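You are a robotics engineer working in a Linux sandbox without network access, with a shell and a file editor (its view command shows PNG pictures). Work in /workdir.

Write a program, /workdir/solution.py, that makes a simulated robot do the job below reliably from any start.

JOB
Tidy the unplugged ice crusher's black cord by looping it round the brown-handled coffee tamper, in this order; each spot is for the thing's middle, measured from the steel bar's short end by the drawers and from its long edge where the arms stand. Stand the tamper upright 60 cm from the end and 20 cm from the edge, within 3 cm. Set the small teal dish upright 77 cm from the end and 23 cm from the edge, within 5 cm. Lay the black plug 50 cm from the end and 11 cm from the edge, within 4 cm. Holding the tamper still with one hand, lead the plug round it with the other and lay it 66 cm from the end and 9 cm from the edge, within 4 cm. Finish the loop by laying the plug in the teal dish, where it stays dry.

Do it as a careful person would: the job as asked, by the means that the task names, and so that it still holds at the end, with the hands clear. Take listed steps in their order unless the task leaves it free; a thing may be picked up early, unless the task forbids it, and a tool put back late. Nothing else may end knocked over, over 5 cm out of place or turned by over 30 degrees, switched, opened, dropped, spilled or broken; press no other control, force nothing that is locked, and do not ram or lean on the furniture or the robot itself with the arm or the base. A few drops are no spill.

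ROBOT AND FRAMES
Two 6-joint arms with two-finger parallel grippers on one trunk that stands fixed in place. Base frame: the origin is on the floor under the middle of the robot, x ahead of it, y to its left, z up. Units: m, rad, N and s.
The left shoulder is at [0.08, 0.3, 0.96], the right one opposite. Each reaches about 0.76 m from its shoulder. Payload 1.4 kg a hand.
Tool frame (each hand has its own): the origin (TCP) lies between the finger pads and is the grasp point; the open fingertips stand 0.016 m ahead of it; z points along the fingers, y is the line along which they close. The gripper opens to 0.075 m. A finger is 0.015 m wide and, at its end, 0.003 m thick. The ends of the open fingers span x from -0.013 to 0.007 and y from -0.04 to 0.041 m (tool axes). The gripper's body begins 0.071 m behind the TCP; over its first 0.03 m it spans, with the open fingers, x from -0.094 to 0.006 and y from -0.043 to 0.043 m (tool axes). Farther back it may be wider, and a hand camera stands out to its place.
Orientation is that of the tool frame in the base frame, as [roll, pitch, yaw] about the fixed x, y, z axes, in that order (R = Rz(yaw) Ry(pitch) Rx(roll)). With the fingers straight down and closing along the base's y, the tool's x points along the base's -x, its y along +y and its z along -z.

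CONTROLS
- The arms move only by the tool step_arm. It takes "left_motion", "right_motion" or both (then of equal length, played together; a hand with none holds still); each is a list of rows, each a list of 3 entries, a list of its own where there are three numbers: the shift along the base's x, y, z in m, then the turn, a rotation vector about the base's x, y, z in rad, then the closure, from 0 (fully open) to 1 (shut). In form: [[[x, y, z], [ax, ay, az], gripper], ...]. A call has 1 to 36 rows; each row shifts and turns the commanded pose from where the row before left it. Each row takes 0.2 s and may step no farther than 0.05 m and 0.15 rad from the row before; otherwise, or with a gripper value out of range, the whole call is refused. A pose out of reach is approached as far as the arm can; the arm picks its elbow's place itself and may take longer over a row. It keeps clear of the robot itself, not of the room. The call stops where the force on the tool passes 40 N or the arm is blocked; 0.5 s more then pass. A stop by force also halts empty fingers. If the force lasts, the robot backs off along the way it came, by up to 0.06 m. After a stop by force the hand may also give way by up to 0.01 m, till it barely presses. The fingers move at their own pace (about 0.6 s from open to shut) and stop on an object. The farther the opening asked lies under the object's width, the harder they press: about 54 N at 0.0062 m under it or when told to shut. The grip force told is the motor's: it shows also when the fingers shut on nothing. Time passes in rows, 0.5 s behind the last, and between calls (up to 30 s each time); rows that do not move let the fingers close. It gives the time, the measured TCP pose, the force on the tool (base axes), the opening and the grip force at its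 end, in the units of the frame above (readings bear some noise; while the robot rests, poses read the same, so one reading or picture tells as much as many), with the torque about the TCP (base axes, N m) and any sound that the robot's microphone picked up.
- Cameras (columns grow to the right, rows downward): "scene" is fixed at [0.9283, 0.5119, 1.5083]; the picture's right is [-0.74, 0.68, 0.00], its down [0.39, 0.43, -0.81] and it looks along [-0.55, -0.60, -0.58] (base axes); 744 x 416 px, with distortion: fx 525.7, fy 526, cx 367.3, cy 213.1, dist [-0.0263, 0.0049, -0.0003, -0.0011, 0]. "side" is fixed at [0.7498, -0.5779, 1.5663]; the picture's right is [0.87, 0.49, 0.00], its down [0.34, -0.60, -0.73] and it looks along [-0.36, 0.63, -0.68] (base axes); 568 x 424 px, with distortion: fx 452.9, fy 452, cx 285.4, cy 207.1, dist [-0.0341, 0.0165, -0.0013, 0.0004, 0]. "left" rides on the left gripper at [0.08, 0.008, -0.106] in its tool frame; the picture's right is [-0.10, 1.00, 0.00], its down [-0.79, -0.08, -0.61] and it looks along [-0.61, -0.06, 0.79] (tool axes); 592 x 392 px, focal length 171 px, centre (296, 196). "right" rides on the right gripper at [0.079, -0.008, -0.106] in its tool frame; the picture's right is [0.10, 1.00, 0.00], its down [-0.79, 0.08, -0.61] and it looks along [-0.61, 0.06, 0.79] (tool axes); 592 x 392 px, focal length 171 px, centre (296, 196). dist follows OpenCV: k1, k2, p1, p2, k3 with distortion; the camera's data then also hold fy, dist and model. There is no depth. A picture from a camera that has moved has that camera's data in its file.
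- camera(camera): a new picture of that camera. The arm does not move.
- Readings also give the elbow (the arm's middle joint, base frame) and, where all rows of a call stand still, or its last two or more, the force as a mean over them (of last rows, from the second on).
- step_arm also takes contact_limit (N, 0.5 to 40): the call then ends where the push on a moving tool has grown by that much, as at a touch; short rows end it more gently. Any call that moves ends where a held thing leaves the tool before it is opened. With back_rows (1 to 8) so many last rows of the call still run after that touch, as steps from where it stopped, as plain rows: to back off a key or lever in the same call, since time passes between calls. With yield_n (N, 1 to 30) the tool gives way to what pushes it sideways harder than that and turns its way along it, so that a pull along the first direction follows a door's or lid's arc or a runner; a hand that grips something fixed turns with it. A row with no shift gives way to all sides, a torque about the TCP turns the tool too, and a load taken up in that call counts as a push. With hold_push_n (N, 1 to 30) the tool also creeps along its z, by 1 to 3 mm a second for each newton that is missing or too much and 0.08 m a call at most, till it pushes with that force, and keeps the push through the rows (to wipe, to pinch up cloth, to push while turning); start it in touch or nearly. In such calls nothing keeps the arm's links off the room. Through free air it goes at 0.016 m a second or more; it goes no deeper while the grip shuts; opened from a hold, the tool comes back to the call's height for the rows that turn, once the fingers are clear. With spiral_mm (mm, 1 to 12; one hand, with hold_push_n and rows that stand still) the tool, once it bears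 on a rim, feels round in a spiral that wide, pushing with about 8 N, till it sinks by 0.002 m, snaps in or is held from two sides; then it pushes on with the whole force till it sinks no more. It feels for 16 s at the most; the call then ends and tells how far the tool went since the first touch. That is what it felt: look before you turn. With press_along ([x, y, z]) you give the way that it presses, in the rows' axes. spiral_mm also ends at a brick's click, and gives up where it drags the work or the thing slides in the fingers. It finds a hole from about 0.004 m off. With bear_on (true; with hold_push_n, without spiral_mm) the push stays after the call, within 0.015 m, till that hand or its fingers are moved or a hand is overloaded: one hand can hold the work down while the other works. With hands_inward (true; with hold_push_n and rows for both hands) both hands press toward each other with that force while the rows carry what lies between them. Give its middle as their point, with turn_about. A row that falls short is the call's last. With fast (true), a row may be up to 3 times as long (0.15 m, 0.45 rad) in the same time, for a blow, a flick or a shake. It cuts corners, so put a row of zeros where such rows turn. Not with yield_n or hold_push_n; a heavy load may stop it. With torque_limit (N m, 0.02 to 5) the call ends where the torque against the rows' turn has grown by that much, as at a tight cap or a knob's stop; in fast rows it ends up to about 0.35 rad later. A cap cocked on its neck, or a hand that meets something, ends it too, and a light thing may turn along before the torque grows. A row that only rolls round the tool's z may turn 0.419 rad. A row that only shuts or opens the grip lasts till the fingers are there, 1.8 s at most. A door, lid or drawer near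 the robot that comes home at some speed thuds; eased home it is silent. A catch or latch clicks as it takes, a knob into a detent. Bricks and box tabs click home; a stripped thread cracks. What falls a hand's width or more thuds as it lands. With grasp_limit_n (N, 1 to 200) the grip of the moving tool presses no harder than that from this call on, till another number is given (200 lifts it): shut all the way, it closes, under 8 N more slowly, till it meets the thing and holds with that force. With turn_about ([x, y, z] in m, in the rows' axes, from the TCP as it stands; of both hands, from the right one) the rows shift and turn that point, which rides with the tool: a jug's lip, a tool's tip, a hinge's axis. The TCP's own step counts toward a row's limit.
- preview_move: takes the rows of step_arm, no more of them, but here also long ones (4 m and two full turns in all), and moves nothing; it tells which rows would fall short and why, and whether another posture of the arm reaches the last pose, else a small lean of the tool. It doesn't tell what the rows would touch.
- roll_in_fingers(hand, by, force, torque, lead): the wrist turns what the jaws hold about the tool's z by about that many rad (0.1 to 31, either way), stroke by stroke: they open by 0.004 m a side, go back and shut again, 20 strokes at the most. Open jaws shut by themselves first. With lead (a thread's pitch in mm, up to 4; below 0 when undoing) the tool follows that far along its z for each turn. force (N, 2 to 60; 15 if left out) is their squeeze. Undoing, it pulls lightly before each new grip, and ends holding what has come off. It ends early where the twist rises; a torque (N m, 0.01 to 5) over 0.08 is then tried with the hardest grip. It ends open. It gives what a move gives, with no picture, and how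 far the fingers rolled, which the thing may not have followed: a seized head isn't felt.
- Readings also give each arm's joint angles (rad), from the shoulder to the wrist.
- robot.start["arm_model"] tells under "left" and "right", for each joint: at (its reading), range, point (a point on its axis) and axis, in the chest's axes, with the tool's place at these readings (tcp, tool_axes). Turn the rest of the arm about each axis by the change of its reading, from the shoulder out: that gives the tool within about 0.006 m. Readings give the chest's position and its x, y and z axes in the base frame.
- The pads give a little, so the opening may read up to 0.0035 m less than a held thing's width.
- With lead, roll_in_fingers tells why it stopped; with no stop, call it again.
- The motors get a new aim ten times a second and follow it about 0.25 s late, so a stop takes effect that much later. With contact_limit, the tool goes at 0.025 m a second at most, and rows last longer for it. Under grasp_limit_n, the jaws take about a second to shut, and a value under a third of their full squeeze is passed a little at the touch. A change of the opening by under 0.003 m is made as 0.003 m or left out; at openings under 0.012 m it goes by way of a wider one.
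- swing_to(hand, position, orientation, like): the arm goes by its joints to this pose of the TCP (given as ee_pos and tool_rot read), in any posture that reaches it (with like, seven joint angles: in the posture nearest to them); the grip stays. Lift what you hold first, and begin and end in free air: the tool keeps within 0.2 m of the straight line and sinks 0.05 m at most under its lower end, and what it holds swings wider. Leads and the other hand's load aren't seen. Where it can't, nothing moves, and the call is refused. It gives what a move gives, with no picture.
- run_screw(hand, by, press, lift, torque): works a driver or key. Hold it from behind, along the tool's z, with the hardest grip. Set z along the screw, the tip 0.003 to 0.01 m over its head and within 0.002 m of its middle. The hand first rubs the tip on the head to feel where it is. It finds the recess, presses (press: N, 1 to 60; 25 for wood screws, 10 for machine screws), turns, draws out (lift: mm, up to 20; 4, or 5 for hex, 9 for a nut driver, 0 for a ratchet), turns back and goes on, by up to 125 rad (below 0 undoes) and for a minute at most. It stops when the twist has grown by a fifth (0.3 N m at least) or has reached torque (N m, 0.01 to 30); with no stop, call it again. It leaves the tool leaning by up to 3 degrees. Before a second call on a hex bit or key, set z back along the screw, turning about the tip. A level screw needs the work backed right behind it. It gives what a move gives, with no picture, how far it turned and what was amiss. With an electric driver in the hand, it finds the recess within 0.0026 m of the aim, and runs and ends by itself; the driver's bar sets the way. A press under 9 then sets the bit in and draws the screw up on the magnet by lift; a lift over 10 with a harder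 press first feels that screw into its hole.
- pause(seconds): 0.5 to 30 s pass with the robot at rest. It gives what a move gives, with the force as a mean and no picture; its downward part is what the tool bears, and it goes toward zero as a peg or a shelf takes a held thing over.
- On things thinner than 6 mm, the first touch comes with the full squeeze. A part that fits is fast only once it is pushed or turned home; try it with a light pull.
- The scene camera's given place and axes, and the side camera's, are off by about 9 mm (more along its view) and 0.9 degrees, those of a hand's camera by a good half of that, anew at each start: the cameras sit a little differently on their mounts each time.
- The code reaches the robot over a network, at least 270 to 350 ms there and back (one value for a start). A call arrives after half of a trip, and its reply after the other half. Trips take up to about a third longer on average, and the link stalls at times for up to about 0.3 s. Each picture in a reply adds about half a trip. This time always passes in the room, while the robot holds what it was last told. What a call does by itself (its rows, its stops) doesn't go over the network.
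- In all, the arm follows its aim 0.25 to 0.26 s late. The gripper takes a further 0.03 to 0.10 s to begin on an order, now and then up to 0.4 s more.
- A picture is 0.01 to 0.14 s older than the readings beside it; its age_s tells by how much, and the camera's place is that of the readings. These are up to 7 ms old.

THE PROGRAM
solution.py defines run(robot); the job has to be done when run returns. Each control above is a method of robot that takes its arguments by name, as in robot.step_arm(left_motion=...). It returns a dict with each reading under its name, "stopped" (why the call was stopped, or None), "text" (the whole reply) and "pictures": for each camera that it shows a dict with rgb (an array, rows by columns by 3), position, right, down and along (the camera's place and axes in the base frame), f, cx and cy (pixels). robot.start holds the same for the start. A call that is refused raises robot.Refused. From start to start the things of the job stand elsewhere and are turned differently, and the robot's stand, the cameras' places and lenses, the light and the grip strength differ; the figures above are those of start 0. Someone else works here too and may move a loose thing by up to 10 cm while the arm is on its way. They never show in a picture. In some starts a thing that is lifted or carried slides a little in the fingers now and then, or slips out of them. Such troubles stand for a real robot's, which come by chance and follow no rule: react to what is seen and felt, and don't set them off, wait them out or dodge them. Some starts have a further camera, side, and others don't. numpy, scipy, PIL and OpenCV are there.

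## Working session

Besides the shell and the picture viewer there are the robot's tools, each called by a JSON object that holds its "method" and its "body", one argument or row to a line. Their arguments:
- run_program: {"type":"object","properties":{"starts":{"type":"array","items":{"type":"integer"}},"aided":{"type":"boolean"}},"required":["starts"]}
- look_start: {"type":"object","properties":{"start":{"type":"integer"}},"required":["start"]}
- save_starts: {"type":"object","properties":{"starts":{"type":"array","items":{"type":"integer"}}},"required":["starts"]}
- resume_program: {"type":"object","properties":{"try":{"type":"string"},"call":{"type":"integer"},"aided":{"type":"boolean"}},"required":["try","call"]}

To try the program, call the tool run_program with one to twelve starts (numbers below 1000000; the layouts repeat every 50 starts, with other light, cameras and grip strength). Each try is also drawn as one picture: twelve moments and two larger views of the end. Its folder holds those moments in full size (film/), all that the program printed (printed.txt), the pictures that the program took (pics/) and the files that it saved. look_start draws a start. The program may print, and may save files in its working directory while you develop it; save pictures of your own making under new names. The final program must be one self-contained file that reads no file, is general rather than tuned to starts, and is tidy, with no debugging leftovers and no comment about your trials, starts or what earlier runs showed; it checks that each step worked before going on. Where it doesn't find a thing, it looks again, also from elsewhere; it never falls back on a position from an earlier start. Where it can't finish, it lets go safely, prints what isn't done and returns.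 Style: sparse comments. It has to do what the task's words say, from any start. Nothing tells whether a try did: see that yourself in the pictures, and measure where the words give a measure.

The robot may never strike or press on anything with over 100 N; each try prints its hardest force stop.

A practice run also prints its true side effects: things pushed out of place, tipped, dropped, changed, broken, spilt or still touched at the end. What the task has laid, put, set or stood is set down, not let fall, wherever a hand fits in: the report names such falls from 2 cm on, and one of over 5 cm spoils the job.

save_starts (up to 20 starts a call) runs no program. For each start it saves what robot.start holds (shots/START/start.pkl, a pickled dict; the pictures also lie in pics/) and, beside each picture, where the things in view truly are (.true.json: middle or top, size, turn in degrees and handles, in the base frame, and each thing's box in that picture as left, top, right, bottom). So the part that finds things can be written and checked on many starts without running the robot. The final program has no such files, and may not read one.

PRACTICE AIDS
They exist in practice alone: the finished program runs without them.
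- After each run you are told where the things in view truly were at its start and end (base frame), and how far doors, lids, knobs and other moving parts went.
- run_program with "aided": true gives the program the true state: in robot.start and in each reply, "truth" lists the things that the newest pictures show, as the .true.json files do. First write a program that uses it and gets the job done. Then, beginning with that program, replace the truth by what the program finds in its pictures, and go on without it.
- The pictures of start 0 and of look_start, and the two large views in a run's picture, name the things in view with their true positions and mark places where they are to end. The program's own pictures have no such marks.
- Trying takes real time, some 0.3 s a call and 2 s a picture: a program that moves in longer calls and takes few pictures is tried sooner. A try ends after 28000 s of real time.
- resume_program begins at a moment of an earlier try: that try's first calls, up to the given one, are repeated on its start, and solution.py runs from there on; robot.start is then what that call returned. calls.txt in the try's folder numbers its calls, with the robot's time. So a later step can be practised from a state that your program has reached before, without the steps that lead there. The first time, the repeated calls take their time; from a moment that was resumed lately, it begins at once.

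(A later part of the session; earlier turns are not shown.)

```bash
cd /workdir; cat src/a_head.py src/b_world.py src/c_arm.py
```

```text
"""Loop the ice crusher's cord round the tamper and lay its plug in the dish."""
import copy
import re
from contextlib import suppress
from dataclasses import dataclass, field, replace

import cv2
import numpy as np
from scipy import ndimage
from scipy.spatial import distance
from scipy.spatial.transform import Rotation

TOP = 0.9
UP = np.array([0.0, 0.0, 1.0])
OPEN = 0.075
SIDES = ("left", "right")

# Spots as (from the long edge, from the short end).
TAMPER_SPOT, DISH_SPOT = (0.20, 0.60), (0.23, 0.77)
FIRST_SPOT, SECOND_SPOT = (0.11, 0.50), (0.09, 0.66)
# The bar's fronts stand 2 cm proud of its top; spots are measured from between the two.
PROUD = 0.015


class Trouble(Exception):
    pass


class NoMove(Trouble):
    pass


class Unlooped(Trouble):
    pass


def unit(v):
    return v / np.maximum(np.linalg.norm(v, axis=-1, keepdims=True), 1e-9)


def wrap(angle):
    return (angle + np.pi) % (2 * np.pi) - np.pi


def turn(vector):
    vector = np.asarray(vector, float)
    return Rotation.from_rotvec(vector.reshape(-1, 3)).as_matrix().reshape(vector.shape + (3,))


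def yawed(angle):
    return turn(np.multiply.outer(angle, UP))


def heading(angle):
    return np.stack([np.cos(angle), np.sin(angle), np.zeros_like(angle)], -1)


def apply(R, v):
    return np.einsum("...ij,...j->...i", R, v)


def pointing(azimuth, tilt):
    """Tool axes with the fingers tilted from straight down toward an azimuth, closing level."""
    return yawed(azimuth) @ turn(np.multiply.outer(tilt, [0, -1, 0])) @ np.diag([-1.0, 1, -1])


def bearing(v):
    return np.arctan2(v[..., 1], v[..., 0])


def grid(*axes):
    return np.stack(np.meshgrid(*axes, indexing="ij"), -1).reshape(-1, len(axes))


def apart(a, b):
    return np.linalg.norm((np.asarray(a) - b)[..., :2], axis=-1)


# ---------------------------------------------------------------- what stands on the bar

# Radius and height (the jigger's with a berth); width in the grip, and the opening that lets go.
SIZES = {"tamper": (0.0275, 0.088, 0.036, OPEN), "dish": (0.045, 0.037, 0.004, 0.035),
         "plug": (0.027, 0.045, 0.036, 0.06), "cord": (0.027, 0.045, 0.005, 0.04), "jigger": (0.04, 0.102, 0, 0)}
CRUSHER = np.array([0.25, 0.19, 0.32])
DISH_FLOOR = 0.007
# The cord's length, where it leaves the crusher's front, and how far from the plug's middle it ends.
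CORD, OUTLET, RELIEF = 0.415, np.array([-0.01, -0.07, 0.05]), 0.031
LINKS = 34


def winding(course):
    """How far a course has turned, seen from above, since it left the crusher."""
    return np.unwrap(np.r_[0, bearing(course[:-1] - course[1:])])[-1]


@dataclass
class Thing:
    name: str
    at: np.ndarray
    score: float = 1.0
    middle: np.ndarray = None
    axes: np.ndarray = None
    twist: float = None
    bite: int = None

    def __post_init__(self):
        self.radius, self.height, self.held, self.release = SIZES[self.name]

    @property
    def centre(self):
        return self.at if self.middle is None else self.middle


@dataclass
class World:
    lip: float = 0.3
    end: float = None
    crusher: np.ndarray = None
    things: dict = field(default_factory=dict)
    cord: np.ndarray = None
    straightened: bool = False
    misses: list = field(default_factory=list)

    def spot(self, measures):
        return np.array([self.lip - PROUD + measures[0], self.end + measures[1], TOP])

    def measures(self, at):
        return (at - self.spot((0, 0)))[..., :2]

    @property
    def anchor(self):
        return self.crusher + OUTLET

    def tethered(self, plug, at, spins):
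        """The nearest places that the cord lets the plug have after these turns, held by itself or at a bite of the cord."""
        end, length = RELIEF * heading(plug.twist), CORD
        if plug.bite:
            end, length = self.cord[plug.bite] - plug.at, CORD * plug.bite / LINKS
        out = (at + yawed(spins) @ end - self.anchor) * [1, 1, 0]
        bend = np.abs(plug.twist + spins - bearing(-out))
        reach = length - 0.016 - 0.022 * (bend - np.sin(bend)) - 0.02 * np.maximum(bend - 2.6, 0)
        return at - unit(out) * np.maximum(apart(out, 0) - reach, 0)[:, None]

    def room(self, centres, radii, touching=(), exempt=0):
        """Distance of balls from the things; the first `exempt` balls may touch those named."""
        room = np.full(centres.shape[:-1], 0.1)
        for thing in self.things.values():
            gap = np.hypot(np.maximum(apart(centres, thing.at) - thing.radius, 0),
                           np.maximum(centres[..., 2] - thing.at[2] - thing.height, 0)) - radii
            if thing.name in touching:
                gap[..., :exempt] = 0.1
                gap += 0.01
            room = np.minimum(room, gap)
        return room if self.crusher is None else np.minimum(room, self.off_crusher(centres) - radii)

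    def off_crusher(self, points):
        outside = np.abs(points - self.crusher - CRUSHER * [0.5, 0, 0.5]) - CRUSHER / 2
        return np.linalg.norm(np.maximum(outside, 0), axis=-1)

    def free(self, thing, at):
        """Whether a thing can be set down at a place."""
        return at[0] > self.lip + thing.radius and all(
            apart(at, other.at) > thing.radius + other.radius for other in self.things.values() if other.name != thing.name)

    def sweep(self, thing, track, into=()):
        """A cost for carrying a thing's foot along this track."""
        cost = 0.0
        for other in self.things.values():
            if other.name not in (thing.name, *into):
                gap = apart(track, other.at) - thing.radius - other.radius
                gap = np.maximum(gap, track[:, 2] - other.at[2] - other.height)
                if gap.min() < min(0.004, gap[0] - 0.002, gap[-1] - 0.002):
                    return np.inf
                cost += 6 * (np.maximum(1 - gap / 0.03, 0) ** 2).mean()
        return cost

    def wrapped(self, at):
        """The angle by which the cord goes round a place, on its side toward the short end first."""
        return -wrap(np.diff(bearing(self.cord - at))).sum()

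# ---------------------------------------------------------------- arms

FINGER_BALLS = np.array([(-0.003, 0.002, 0.008, 0.008), (-0.008, 0.005, -0.012, 0.013),
                         (-0.014, 0.011, -0.038, 0.02), (-0.012, 0.016, -0.06, 0.02),
                         (-0.045, 0.01, -0.058, 0.02), (-0.075, 0.01, -0.066, 0.017)])
HAND_BALLS = np.array([(x, y, -0.088, 0.027) for x in (-0.018, -0.07) for y in (-0.025, 0.025)]
                      + [(-0.044, 0, -0.125, 0.036), (-0.044, 0, -0.166, 0.045), (0.015, 0, -0.12, 0.013),
                         (0.045, 0, -0.12, 0.013), (0.086, -0.01, -0.114, 0.02), (0.086, 0.01, -0.114, 0.02)])
TIPS = 4


class Arm:
    """Kinematics in true poses, which differ from the readings by a bias in each joint."""

    def __init__(self, side, model, chest, read):
        used = [i for i, axis in enumerate(model["axis"]) if any(axis)]
        self.side = side
        self.at, self.limits = np.array(model["at"])[used], np.array(model["range"])[used]
        self.points, self.axes = np.array(model["point"])[used] + chest, unit(np.array(model["axis"])[used])
        self.tcp = np.array(model["tcp"]) + chest
        self.tool = Rotation.from_matrix(np.transpose(model["tool_axes"])).as_matrix()
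        at, axes = self.points, self.axes
        wrist = at[5] + axes[5] * ((at[4] - at[5]) @ axes[5])
        self.base, self.wrist = at[0], (wrist - self.tcp) @ self.tool
        self.links = np.linalg.norm([at[2] - at[1], at[3] - at[2], wrist - at[3]], axis=1)
        self.signs = np.sign([axes[0, 2], -1, -1, -1, axes[4] @ np.cross(self.tool[:, 2], axes[1]),
                              axes[5] @ self.tool[:, 2]])
        self.zero = self._chain(self.tcp, self.tool)[0]
        self.bias, self.drift, self.offset = np.zeros(6), np.zeros(3), np.zeros(3)
        self.read, self.width, self.closure, self.held = read, OPEN, 0.0, 0.0
        self.rest = self.joints(*self.outward(0.3, 0, TOP, 0))[0]

    def _chain(self, p, R):
        wrist, along = p + R @ self.wrist, R[..., 2]
        out = unit((wrist - self.base) * [1, 1, 0])
        across = np.cross(UP, out)
        sideways = (along * across).sum(-1)
        down = unit(along - sideways[..., None] * across)
        knuckle = wrist - self.links[2] * down
        shoulder = np.r_[self.base[:2], self.points[1, 2]] + apart(self.points[1], self.base) * out
        run, rise = ((knuckle - shoulder) * out).sum(-1), (knuckle - shoulder)[..., 2]
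        span, (a, b) = np.hypot(run, rise), self.links[:2]
        upper = np.arctan2(rise, run) + np.arccos(np.clip((a * a + span ** 2 - b * b) / (2 * a * span), -1, 1))
        bend = -np.arccos(np.clip((span ** 2 - a * a - b * b) / (2 * a * b), -1, 1))
        back = np.cross(across, down)
        angles = np.stack([np.arctan2(out[..., 1], out[..., 0]), upper, bend,
                           np.arctan2(down[..., 2], (down * out).sum(-1)) - upper - bend,
                           np.arcsin(np.clip(sideways, -1, 1)),
                           np.arctan2(-(R[..., 1] * back).sum(-1), (R[..., 0] * back).sum(-1))], -1)
        elbow = shoulder + a * (np.cos(upper)[..., None] * out + np.sin(upper)[..., None] * UP)
        return angles, a + b - span, elbow, knuckle, wrist - 0.065 * back

    def _reach(self, q):
        p, R = self.tcp, self.tool
        for i in reversed(range(6)):
            step = turn(np.multiply.outer(q[..., i] - self.at[i], self.axes[i]))
            p, R = self.points[i] + apply(step, p - self.points[i]), step @ R
        return p, R

    def _angles(self, p, R):
        angles, slack = self._chain(p, R)[:2]
        middle = self.limits.mean(1)
        return middle + wrap(self.at + self.signs * (angles - self.zero) - middle), slack

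    def _error(self, q):
        (p, R), (true_p, true_R) = self._reach(q), self.pose_at(q)
        return true_p - p, true_R @ np.swapaxes(R, -1, -2)

    def set_bias(self, bias):
        """The readings give the tool's place rightly in the posture of rest, whatever the bias."""
        self.bias, self.drift = bias, self._reach(self.rest + bias)[0] - self._reach(self.rest)[0] + self.offset

    def joint_axes(self):
        R = self._reach(self._angles(*self.read)[0] + 1e-3 * np.eye(7, 6))[1]
        return Rotation.from_matrix(R[:6] @ R[6].T).as_rotvec() / 1e-3

    def to_read(self, p, R):
        shift, skew = self._error(self.joints(p, R)[0])
        return p - shift, np.swapaxes(skew, -1, -2) @ R

    @property
    def pose(self):
        shift, skew = self._error(self._angles(*self.read)[0])
        return self.read[0] + shift, skew @ self.read[1]

    def joints(self, p, R):
        """Joint angles, and the room left to the limits of reach in metres (negative: out of reach)."""
        q, slack = self._angles(p + self.drift, R)
        q = q - self.bias
        room = np.minimum(q - self.limits[:, 0], self.limits[:, 1] - q).min(-1)
        return q, np.minimum(slack - 0.005, 0.08 * (room - 0.08))

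    def pose_at(self, q):
        p, R = self._reach(q + self.bias)
        return p - self.drift, R

    @property
    def holds(self):
        return self.width > 0.4 * self.held

    def balls(self, p, R, width):
        """Balls that cover hand and forearm, the fingertips first."""
        fingers = np.repeat(FINGER_BALLS + [0, width / 2, 0, 0], 2, 0)
        fingers[::2, 1] *= -1
        hand = np.vstack([fingers, HAND_BALLS])
        elbow, knuckle, motor = (joint - self.drift for joint in self._chain(p + self.drift, R)[2:])
        limb = np.stack([motor] + [knuckle + t * (elbow - knuckle) for t in np.linspace(0, 1, 5)], -2)
        centres = np.concatenate([p[..., None, :] + np.einsum("...ij,nj->...ni", R, hand[:, :3]), limb], -2)
        return centres, np.r_[hand[:, 3], 0.045, np.full(5, 0.05)]

    def leant(self, p, R, margin=0.0):
        """These tool axes, leant outward as far as it takes to reach a point."""
        options = turn(np.outer(np.arange(0, 0.5, 0.1), unit(np.cross(p - self.base, UP)))) @ R
        return options[np.minimum(self.joints(np.tile(p, (len(options), 1)), options)[1], margin).argmax()]

    def outward(self, reach, azimuth, z, tilt):
        azimuth = np.radians(azimuth)
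        return np.r_[self.base[:2], z] + reach * heading(azimuth), pointing(azimuth, np.radians(tilt))
```

```bash
cd /workdir; cat src/d_plan.py
```

```text
# ---------------------------------------------------------------- planning

ARMS_APART, PINCH = 0.01, 0.04
SPINS = np.radians(np.arange(-260, 141, 10))


@dataclass
class Grasps:
    """Candidate tool poses at a thing."""
    p: np.ndarray
    R: np.ndarray
    cost: np.ndarray
    opening: float

    def __getitem__(self, index):
        return Grasps(self.p[index], self.R[index], self.cost[index], self.opening)


@dataclass
class Move:
    cost: float
    p: np.ndarray
    R: np.ndarray
    opening: float
    held: float
    spins: np.ndarray = None
    track: np.ndarray = None
    marks: list = None
    poke: tuple = None

    def part(self, first, last):
        return self.p[first:last + 1], self.R[first:last + 1]


def cheapest(moves):
    return min(filter(None, moves), key=lambda move: move.cost, default=None)


def aimed(closing, most_askew, tilts):
    """Tool axes that close about along a line, with how far each is askew of it."""
    azimuth, tilt = np.radians(grid(np.arange(-180, 180, 6), tilts)).T
    along = pointing(azimuth, tilt)[..., 2][(tilt > 0) | (azimuth == 0)]
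    askew = np.abs(np.arcsin(np.clip(along @ closing, -1, 1)))
    along, askew = along[askew < most_askew], askew[askew < most_askew]
    y = unit(closing - along * (along @ closing)[:, None])
    R = np.stack([np.cross(y, along), y, along], -1)
    return np.concatenate([R, R * [-1, -1, 1]]), np.tile(askew, 2)


def dip(R, opening):
    """How far the fingertips reach below the grasp point."""
    return 0.016 * -R[:, 2, 2] + (opening / 2 + 0.0025) * np.abs(R[:, 2, 1]) + 0.01 * np.abs(R[:, 2, 0])


def tamper_grasps(tamper, height=0.068, rolls=(0,)):
    azimuth, tilt, roll = np.radians(grid(np.arange(-110, 111, 4), np.arange(14, 80, 4), rolls)).T
    R = pointing(azimuth, tilt) @ yawed(roll)
    return Grasps(np.tile(tamper.at + height * UP, (len(R), 1)), R, (tilt - 0.8) ** 2 + 3 * roll ** 2, OPEN)


def dish_grasps(dish):
    found = []
    for out in heading(np.radians(np.arange(0, 360, 10))):
        down = unit(-0.017 * out - 0.037 * UP)
        R, askew = aimed(unit(0.037 * out - 0.017 * UP), 0.35, np.arange(15, 66, 3))
        lean = np.arccos(np.clip(R[..., 2] @ down, -1, 1))
        p = np.tile(dish.at + 0.0435 * out + 0.037 * UP + 0.006 * down, (len(R), 1))
        found.append([a[lean < 0.75] for a in (p, R, 12 * askew ** 2 + 2 * lean ** 2)])
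    return Grasps(*map(np.concatenate, zip(*found)), 0.04)


def plug_grasps(plug):
    found = []
    for axis, penalty in ((0, 0.0), (2, 0.6), (1, 2.5)):
        closing = plug.axes[:, axis]
        if abs(closing[2]) < 0.6:
            R, askew = aimed(closing, 0.6, np.arange(0, 60, 4))
            p = plug.middle - 0.002 * R[..., 2] - 0.0095 * (axis == 2) * closing
            p[:, 2] = np.maximum(p[:, 2], TOP + 0.004 + dip(R, OPEN))
            found.append((p, R, penalty + 5 * askew ** 2 + 0.5 * (1 + R[:, 2, 2]) + 60 * (p[:, 2] - plug.middle[2])))
    return Grasps(*map(np.concatenate, zip(*found)), OPEN)


def cord_grasps(cord, bite):
    along = unit(cord[bite + 1] - cord[bite - 1])
    z = pointing(*np.radians(grid(np.arange(-180, 180, 8), np.arange(4, 64, 4)).T))[..., 2]
    z = z[np.abs(z @ along) < 0.75]
    y = unit(np.cross(z, along))
    R = np.stack([np.cross(y, z), y, z], -1)
    R = np.concatenate([R, R * [-1, -1, 1]])
    p = cord[bite] + 0.003 * R[..., 2]
    raised = np.maximum(TOP + 0.001 + dip(R, PINCH) - p[:, 2], 0)
    return Grasps(p + np.outer(raised, UP), R, 3 * (R[..., 2] @ along) ** 2 + 250 * raised, PINCH)[raised < 0.022]


def off_cord(grasps, cord):
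    """The room between these points of the cord and a hand that comes down and closes."""
    balls = np.vstack([FINGER_BALLS + [0, grasps.opening / 2, 0, 0], HAND_BALLS])
    closing = np.array([[-0.006, 0.012 + grasps.opening / 4, -0.012], [0.014, grasps.opening / 4 - 0.006, 0.03]])
    room = np.full(len(grasps.p), 0.1)
    allowance = 0.008 - 0.3 * np.clip(cord[:, 2] - TOP - 0.03, 0, 0.04)
    for back in (0.065, 0.03, 0):
        local = (cord - backed_off(grasps.p, grasps.R, back)[0][:, None]) @ grasps.R
        local[..., 1] = np.abs(local[..., 1])
        gaps = distance.cdist(local.reshape(-1, 3), balls[:, :3]) - balls[:, 3]
        room = np.minimum(room, (gaps.min(1).reshape(local.shape[:2]) + allowance).min(1))
    return np.minimum(room, np.linalg.norm(np.maximum(np.abs(local - closing[0]) - closing[1], 0), axis=-1).min(1))


def backed_off(p, R, by=0.065):
    return p + by * unit(0.5 * UP - R[..., 2]), R


def line(start, end, count):
    t = np.linspace(0, 1, count)[:, None]
    swing = Rotation.from_matrix(end[1] @ start[1].T).as_rotvec()
    return start[0] + t * (end[0] - start[0]), turn(t * swing) @ start[1]


def swings(R):
    return Rotation.from_matrix(R[1:] @ R[:-1].transpose(0, 2, 1)).as_rotvec()


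class Planner:
    def __init__(self, world, arms):
        self.world, self.arms = world, arms

    def gaps(self, arm, p, R, width, touching=(), other=None):
        """Room between the arm and the bar's top, and between the arm and all else."""
        centres, radii = arm.balls(p, R, width)
        world = self.world
        off_edge = np.maximum(world.lip - 0.02 - centres[..., 0], 0)
        floor = np.hypot(off_edge, np.maximum(centres[..., 2] - TOP, 0)) - radii
        floor[..., TIPS:] -= 0.005
        mount = np.hypot(apart(centres, arm.base), np.maximum(centres[..., 2] - 1, 0)) - 0.055
        mount[..., -5:] = 0.2
        rest = np.minimum(world.room(centres, radii, touching, 3 * TIPS), np.minimum(mount, apart(centres, 0) - 0.02) - radii)
        mate = self.arms.get(SIDES[arm.side == "left"])
        if mate is None:
            return floor.min(-1), rest.min(-1)
        near, size = mate.balls(*(other or mate.pose), mate.width)
        flat = centres.reshape(-1, 3)
        close = np.linalg.norm(flat - near.mean(0), axis=1) < 0.4
        between = np.full(len(flat), 0.1)
        if close.any():
            between[close] = (distance.cdist(flat[close], near) - size).min(1) - ARMS_APART
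        between = between.reshape(centres.shape[:-1]) - radii
        return floor.min(-1), np.minimum(rest, between).min(-1)

    def strain(self, arm, p, R, width, touching=(), other=None):
        """A cost for standing at these poses; infinite where the arm can't."""
        reach = arm.joints(p, R)[1]
        cost = np.full(reach.shape, np.inf)
        ok = reach > 0
        if ok.any():
            floor, rest = self.gaps(arm, p[ok], R[ok], width, touching, other)
            tight = 3 * np.maximum(1 - rest / 0.03, 0) ** 2 + np.maximum(1 - reach[ok] / 0.015, 0) ** 2
            cost[ok] = np.where((floor > -0.001) & (rest > -0.003), tight, np.inf)
        return cost

    def feasible(self, arm, thing, grasps, keep=250):
        grasps = grasps[arm.joints(grasps.p, grasps.R)[1] > 0]
        grasps.cost = grasps.cost + sum(2 * np.exp(2 * ((grasps.R * missed).sum((1, 2)) - 3)) for missed in self.world.misses)
        if self.world.cord is not None and len(grasps.p):
            room = off_cord(grasps, self.world.cord[np.abs(np.arange(LINKS + 2) - (thing.bite or LINKS + 1)) > 2])
            grasps.cost += np.where(room > 0.003, 5 * np.maximum(1 - room / 0.02, 0) ** 2, np.inf)
        for back, weight in ((0, 1), (0.03, 0.1), (0.065, 0.3)):
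            grasps.cost += weight * self.strain(arm, *backed_off(grasps.p, grasps.R, back), grasps.opening, (thing.name,))
        order = np.argsort(grasps.cost)
        order = order[np.isfinite(grasps.cost[order])]
        return grasps[order[::max(1, len(order) // (4 * keep))][:4 * keep]]

    def carry(self, thing, grasp, goal, spin, bow, lift=0.015):
        """Tool poses from the grasp to the goal: up, across on a bow, down."""
        t = np.linspace(0, 1, 17)
        travel = goal - thing.at
        track = thing.at + np.outer(t, travel) + np.outer(bow * 4 * t * (1 - t), np.cross(UP, unit(travel))) + lift * UP
        track = np.vstack([thing.at, track, goal])
        spun = yawed(spin * np.r_[0, t, 1])
        return track + apply(spun, grasp[0] - thing.at), spun @ grasp[1], track

    def transfer(self, arm, thing, grasps, goal):
        """The cheapest grasp and carry that bring a round thing to the goal."""
        grasps = self.feasible(arm, thing, grasps)
        touching = (thing.name,)
        index, spin = grid(np.arange(len(grasps.p)), np.radians(np.arange(-96, 97, 8))).T
        index = index.astype(int)
        p, R = goal + apply(yawed(spin), grasps.p[index] - thing.at), yawed(spin) @ grasps.R[index]
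        cost = np.where(arm.joints(p, R)[1] > 0, grasps.cost[index] + 0.1 * spin ** 2, np.inf)
        order = np.argsort(cost)[:min(np.isfinite(cost).sum(), 4000)]
        cost = (cost[order] + self.strain(arm, p[order], R[order], thing.release, touching)
                + 0.3 * self.strain(arm, *backed_off(p[order], R[order]), thing.release, touching))
        best = None
        for k in np.argsort(cost)[:60]:
            if not np.isfinite(cost[k]) or best and cost[k] > best.cost:
                break
            i = index[order[k]]
            for rank, bow in enumerate((0, 0.04, -0.04, 0.09, -0.09)):
                *path, track = self.carry(thing, (grasps.p[i], grasps.R[i]), goal, spin[order[k]], bow)
                total = (cost[k] + 0.1 * rank + self.strain(arm, *path, thing.held, touching).mean()
                         + self.world.sweep(thing, track))
                if np.isfinite(total) and (best is None or total < best.cost):
                    best = Move(total, *path, grasps.opening, thing.held, track=track)
        return best

    def eased(self, arm, plug, grasps, place, live):
        """Poses that hold the plug over a place after each turn, leaning it where reach demands, and that lean."""
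        i, j = np.nonzero(live)
        middle = (place + plug.middle - plug.at)[j]
        spun = yawed(SPINS)[j]
        offset, R = apply(spun, grasps.p[i] - plug.middle), spun @ grasps.R[i]
        tilt = np.interp(apart(middle, arm.base), [0.3, 0.45, 0.58, 0.66], [0.1, 0.3, 0.65, 0.85])
        easy = pointing(bearing(middle - arm.base), tilt)[..., 2]
        full = unit(np.cross(R[..., 2], easy)) * np.arccos(np.clip((R[..., 2] * easy).sum(-1, keepdims=True), -1, 1))
        poses = np.zeros(live.shape + (3,)), np.zeros(live.shape + (3, 3)), np.zeros(live.shape)
        best, k = np.full(len(i), -np.inf), np.arange(len(i))
        for share in (0, 0.2, 0.4, 0.65, 0.9):
            leant, lean = turn(share * full[k]), share * np.linalg.norm(full[k], axis=1)
            rise = np.minimum(2 * lean, 1) * max(TOP + 0.032 - plug.middle[2], 0.003)
            trial = middle[k] + apply(leant, offset[k]) + rise[:, None] * UP, leant @ R[k], lean
            reach = arm.joints(*trial[:2])[1]
            better = reach > np.where(best[k] > 0, best[k] + 0.004, best[k])
            for kept, new in zip(poses, trial):
                kept[i[k[better]], j[k[better]]] = new[better]
            best[k[better]] = reach[better]
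            k = k[best[k] < 0.011]
            if not len(k):
                break
        return poses

    def endings(self, arm, plug, row, touching):
        """Grasps on the plug, and what it costs to let go at this row's place after each turn."""
        grasps = self.feasible(arm, plug, cord_grasps(self.world.cord, plug.bite) if plug.bite else plug_grasps(plug), 150)
        live = np.tile(np.abs(SPINS - row[3] / 2) < np.abs(row[3] / 2) + 0.9, (len(grasps.p), 1))
        if not live.any():
            return grasps, None, None, np.full(live.shape, np.inf)
        p, R, lean = self.eased(arm, plug, grasps, self.world.tethered(plug, row[:3], SPINS), live)
        cost = np.where(live, row[4] * (SPINS - row[3]) ** 2 + 6 * lean ** 2, np.inf)
        for back, weight in ((0, 1), (0.065, 0.3)):
            live = np.isfinite(cost)
            cost[live] += weight * self.strain(arm, *backed_off(p[live], R[live], back), plug.release, touching)
        return grasps, p, R, cost

    def lead(self, arm, plug, way, into=()):
        """The cheapest grasp and turns that take the plug along rows of (place, wished turn, weight of the wish)."""
        counts = np.maximum(np.linalg.norm(np.diff(way[:, :3], axis=0), axis=1) / 0.025, np.abs(np.diff(way[:, 3])) / 0.4)
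        marks = np.r_[0, np.cumsum(np.maximum(np.ceil(counts), 1))].astype(int)
        rows = np.stack([np.interp(np.arange(marks[-1] + 1), marks, column) for column in way.T], 1)
        touching = ("plug", *into)
        grasps, _, _, ending = self.endings(arm, plug, way[-1], touching)
        promise = grasps.cost + ending.min(1)
        order = np.argsort(promise)[:np.isfinite(promise).sum()]
        if not len(order):
            return None
        order = order[np.unique((np.linspace(0, 1, 70) ** 2 * (len(order) - 1)).astype(int))]
        grasps = grasps[order]
        total = np.where(SPINS == 0, grasps.cost[:, None], np.inf)
        change = np.abs(SPINS[:, None] - SPINS)
        change = np.where(change < 0.55, 0.3 * change ** 2, np.inf)
        trace = []
        for k, row in enumerate(rows[1:], 1):
            options = total[:, None] + (change if 1 < k < marks[-1] else np.where(change > 0, np.inf, 0))
            total = options.min(2) + row[4] * (SPINS - row[3]) ** 2
            live = total < total.min() + 15
            if not live.any():
                return None
            places = self.world.tethered(plug, row[:3], SPINS) if k > 1 else np.tile(row[:3], (len(SPINS), 1))
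            p, R, lean = self.eased(arm, plug, grasps, places, live)
            total[~live] = np.inf
            total[live] += 0.3 * self.strain(arm, p[live], R[live], plug.held, touching) + 0.4 * lean[live] ** 2
            trace.append((options.argmin(2), p, R, places, lean))
        total += ending[order]
        if not np.isfinite(total).any():
            return None
        i, j = np.unravel_index(total.argmin(), total.shape)
        steps = []
        for came, p, R, places, lean in reversed(trace):
            steps.insert(0, (p[i, j], R[i, j], SPINS[j], places[j], lean[i, j]))
            j = came[i, j]
        p, R, spins, track, lean = map(np.array, zip((grasps.p[i], grasps.R[i], 0, plug.at, 0), *steps))
        NOTE("twists", np.degrees(plug.twist + spins[marks]).round(), "lean", np.degrees(lean[marks]).round(), total.min())  #DEV
        return Move(total.min(), p, R, grasps.opening, plug.held, spins, track, marks)

    def poke(self, arm, tips, mates):
        """The room left to the other arm at its poses, and poses that put the shut fingertips on these points."""
        leans = np.radians(grid(np.arange(-40, 31, 10), np.arange(21, 56, 3)))
        R = pointing(bearing(tips - arm.base)[:, None] + leans[:, 0], np.broadcast_to(leans[:, 1], (len(tips), len(leans))))
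        p = tips[:, None] - 0.016 * R[..., 2] - 0.007 * R[..., 0, None][..., 2, :] * UP
        change = 12 * ((leans[:, None] - leans) ** 2).sum(-1)
        total, trace = np.zeros(len(leans)), []
        for k in range(len(tips)):
            reach = arm.joints(p[k], R[k])[1]
            gap = self.gaps(arm, p[k], R[k], 0, other=(mates[0][k], mates[1][k]))[1]
            trace.append((total + change).argmin(1))
            total = ((total + change).min(1) + leans[:, 1] + 0.5 * np.abs(leans[:, 0] + 0.15) + 100 * np.maximum(0.028 - gap, 0)
                     + 60 * np.maximum(0.025 - reach, 0) + np.where((reach > 0) & (gap > 0.012), 0, np.inf))
        if not np.isfinite(total).any():
            return 0, None
        index = [total.argmin()]
        for came in reversed(trace[1:]):
            index.insert(0, came[index[0]])
        p, R = p[np.arange(len(tips)), index], R[np.arange(len(tips)), index]
        gap = min(self.gaps(arm, p[k], R[k], 0, other=mate)[1] for k, mate in enumerate(zip(*mates)))
        NOTE("poke", np.degrees(leans[index[0]]).T.round(), gap)  #DEV
        return gap, (p, R)

    def hold(self, arm, tamper, mate, row):
        """The grasp on the tamper that leaves the other arm room to lay the plug at this row's place."""
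        grasps = tamper_grasps(tamper, 0.073, (-60, -45, -30, -15, 0, 15, 30))
        grasps.p -= 0.006 * grasps.R[..., 2]
        grasps.cost *= 0.1
        grasps = self.feasible(arm, tamper, grasps, 150)
        plug = self.world.things["plug"]
        takes, p, R, cost = Planner(self.world, {}).endings(mate, plug, row, ("plug",))
        cost += takes.cost[:, None]
        live = cost < cost.min(initial=1e3) + 3.5
        if not live.any() or not len(grasps.p):
            return None
        step = max(1, live.sum() // 250)
        mine, sizes = arm.balls(grasps.p, grasps.R, tamper.held)
        theirs, radii = mate.balls(p[live][::step], R[live][::step], plug.release)
        gap = np.array([(distance.cdist(mine.reshape(-1, 3), balls) - radii).min(1) for balls in theirs])
        gap = (gap.reshape(len(theirs), -1, len(sizes)) - sizes).min(2)
        total = cost[live][::step, None] + 150 * np.maximum(0.04 - gap, 0) + 0.5 * grasps.cost
        k = total.min(0).argmin()
        NOTE("hold gap", gap[total[:, k].argmin(), k], grasps.R[k, :, 2])  #DEV
        return Move(total[:, k].min(), grasps.p[k:k + 1], grasps.R[k:k + 1], OPEN, tamper.held)

    def route(self, arm, p, R):
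        """A free path by the joints to this pose, by way of up to two other postures."""
        start, end = arm.joints(*arm.pose)[0], arm.joints(p, R)[0]
        ends = arm.pose_at(np.array([start, end]))
        floor, rest = (gap.min() for gap in self.gaps(arm, *ends, arm.width))
        rng = np.random.default_rng(0)
        t = np.linspace(0, 1, 10)[:-1, None, None]
        best = (np.inf, None)
        for spread, count in ((0, 1), (0.2, 120), (0.45, 200)):
            raised = np.array([0, -0.6, 0, 0, 0, 0]) * spread
            noise = spread * (rng.normal(size=(count, 6)) + 0.5 * rng.normal(size=(2, count, 6))) + raised
            share = rng.uniform(0, 0.35, (count, 1))
            knots = [start, start + share * (end - start) + noise[0], end - share * (end - start) + noise[1], end]
            knots = [np.broadcast_to(np.clip(k, *arm.limits.T), (count, 6)) for k in knots]
            q = np.concatenate([a + t * (b - a) for a, b in zip(knots, knots[1:])] + [knots[-1][None]])
            path = arm.pose_at(q)
            below, around = self.gaps(arm, *path, arm.width)
            back, reach = arm.joints(*path)
            steps = np.linalg.norm(np.diff(path[0], axis=0), axis=-1)
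            squeeze = np.maximum(1 - np.minimum(below, around) / 0.035, 0) ** 2
            cost = (steps * (1 + 12 * squeeze[1:])).sum(0) + 0.04 * np.linalg.norm(np.diff(q, axis=0), axis=-1).sum(0)
            ok = ((below.min(0) > min(floor - 0.002, 0.008)) & (around.min(0) > min(rest - 0.002, 0.012))
                  & (reach.min(0) > min(reach[0, 0], reach[-1, 0], 0) - 0.001) & (np.abs(back - q).max((0, 2)) < 0.05))
            cost[~ok] = np.inf
            k = cost.argmin()
            if cost[k] < best[0]:
                best = cost[k], (path[0][:, k], path[1][:, k])
            if best[1] is not None and (spread > 0 or squeeze.max() < 0.05):
                return best[1]
        raise Trouble(f"the {arm.side} arm has no free way")


# ---------------------------------------------------------------- moving

def reading(reply, side):
    return np.array(reply[f"{side}_ee_pos"]), Rotation.from_euler("xyz", reply[f"{side}_tool_rot"]).as_matrix()


class Rig:
    def __init__(self, robot):
        self.robot, start = robot, robot.start
        self.arms = {side: Arm(side, start["arm_model"][side], np.array(start["chest position"]), reading(start, side))
                     for side in SIDES}

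    def note(self, reply):
        for side, arm in self.arms.items():
            arm.read, arm.width = reading(reply, side), reply[f"{side}_gripper_width"]
        return reply

    def send(self, rows, **options):
        reply = self.note(self.robot.step_arm(**{f"{arm.side}_motion": rows[arm] for arm in rows}, **options))
        for arm in rows: LOG("step", arm.side, len(rows[arm]), reply)  #DEV
        return reply

    def together(self, paths, speed, batch=36, slack=0.03):
        """Runs arms along true poses in step, at so many metres a row; tells why it stopped early, if it did."""
        knots, effort = {}, 1e-6
        for arm, path in paths.items():
            p, R = arm.to_read(*path)
            p, R = np.vstack([arm.read[0], p]), np.concatenate([arm.read[1][None], R])
            knots[arm] = p, R, swings(R)
            effort = np.maximum(effort, np.maximum(np.linalg.norm(np.diff(p, axis=0), axis=1) / speed,
                                                   np.linalg.norm(swings(R), axis=1) / min(0.13, 6 * speed)))
        clock = np.r_[0, np.cumsum(effort)]
        at = np.interp(np.linspace(0, clock[-1], int(np.ceil(clock[-1])) + 1), clock, np.arange(len(clock)))
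        k = np.minimum(at.astype(int), len(effort) - 1)
        t = (at - k)[:, None]
        rows, aims = {}, {}
        for arm, (p, R, swing) in knots.items():
            aims[arm] = p[k] + t * (p[k + 1] - p[k])
            rows[arm] = [[shift.tolist(), swung.tolist(), arm.closure]
                         for shift, swung in zip(np.diff(aims[arm], axis=0), swings(turn(t * swing[k]) @ R[k]))]
        done, count = 0, len(at) - 1
        while done < count:
            reply = self.send({arm: rows[arm][done:done + batch] for arm in rows})
            if reply["stopped"]:
                return reply["stopped"]
            short = re.search(r"as far as the arm can: row (\d+)", reply["text"])
            done = min(done + (int(short[1]) if short else batch), count)
            lags = {arm: arm.read[0] - aims[arm][done] for arm in rows}
            if batch < 36: NOTE("   lag", *lags.values())  #DEV
            if done < count and max(map(np.linalg.norm, lags.values())) > slack:
                if not short:
                    self.send({arm: [[np.clip(lag / 4, -0.025, 0.025).tolist(), [0, 0, 0], arm.closure]] * 4 for arm, lag in lags.items()})
                return "fell short"
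        return None

    def follow(self, arm, path, speed, batch=36):
        return self.together({arm: path}, speed, batch)

    def straight(self, arm, p, R, speed=0.012, within=0.003, tries=3):
        for _ in range(tries):
            stopped = self.follow(arm, line(arm.pose, (p, R), 2), speed)
            if stopped or np.linalg.norm(arm.pose[0] - p) < within:
                return stopped
        return None

    def fingers(self, arm, opening, force=200):
        arm.closure = float(np.clip(1 - opening / OPEN, 0, 1))
        self.send({arm: [[[0, 0, 0], [0, 0, 0], arm.closure]] * 3}, grasp_limit_n=force)

    def picture(self, camera):
        reply = self.robot.camera(camera=camera)
        LOG("pic", camera, 0, reply)  #DEV
        return reply["pictures"][camera]
```

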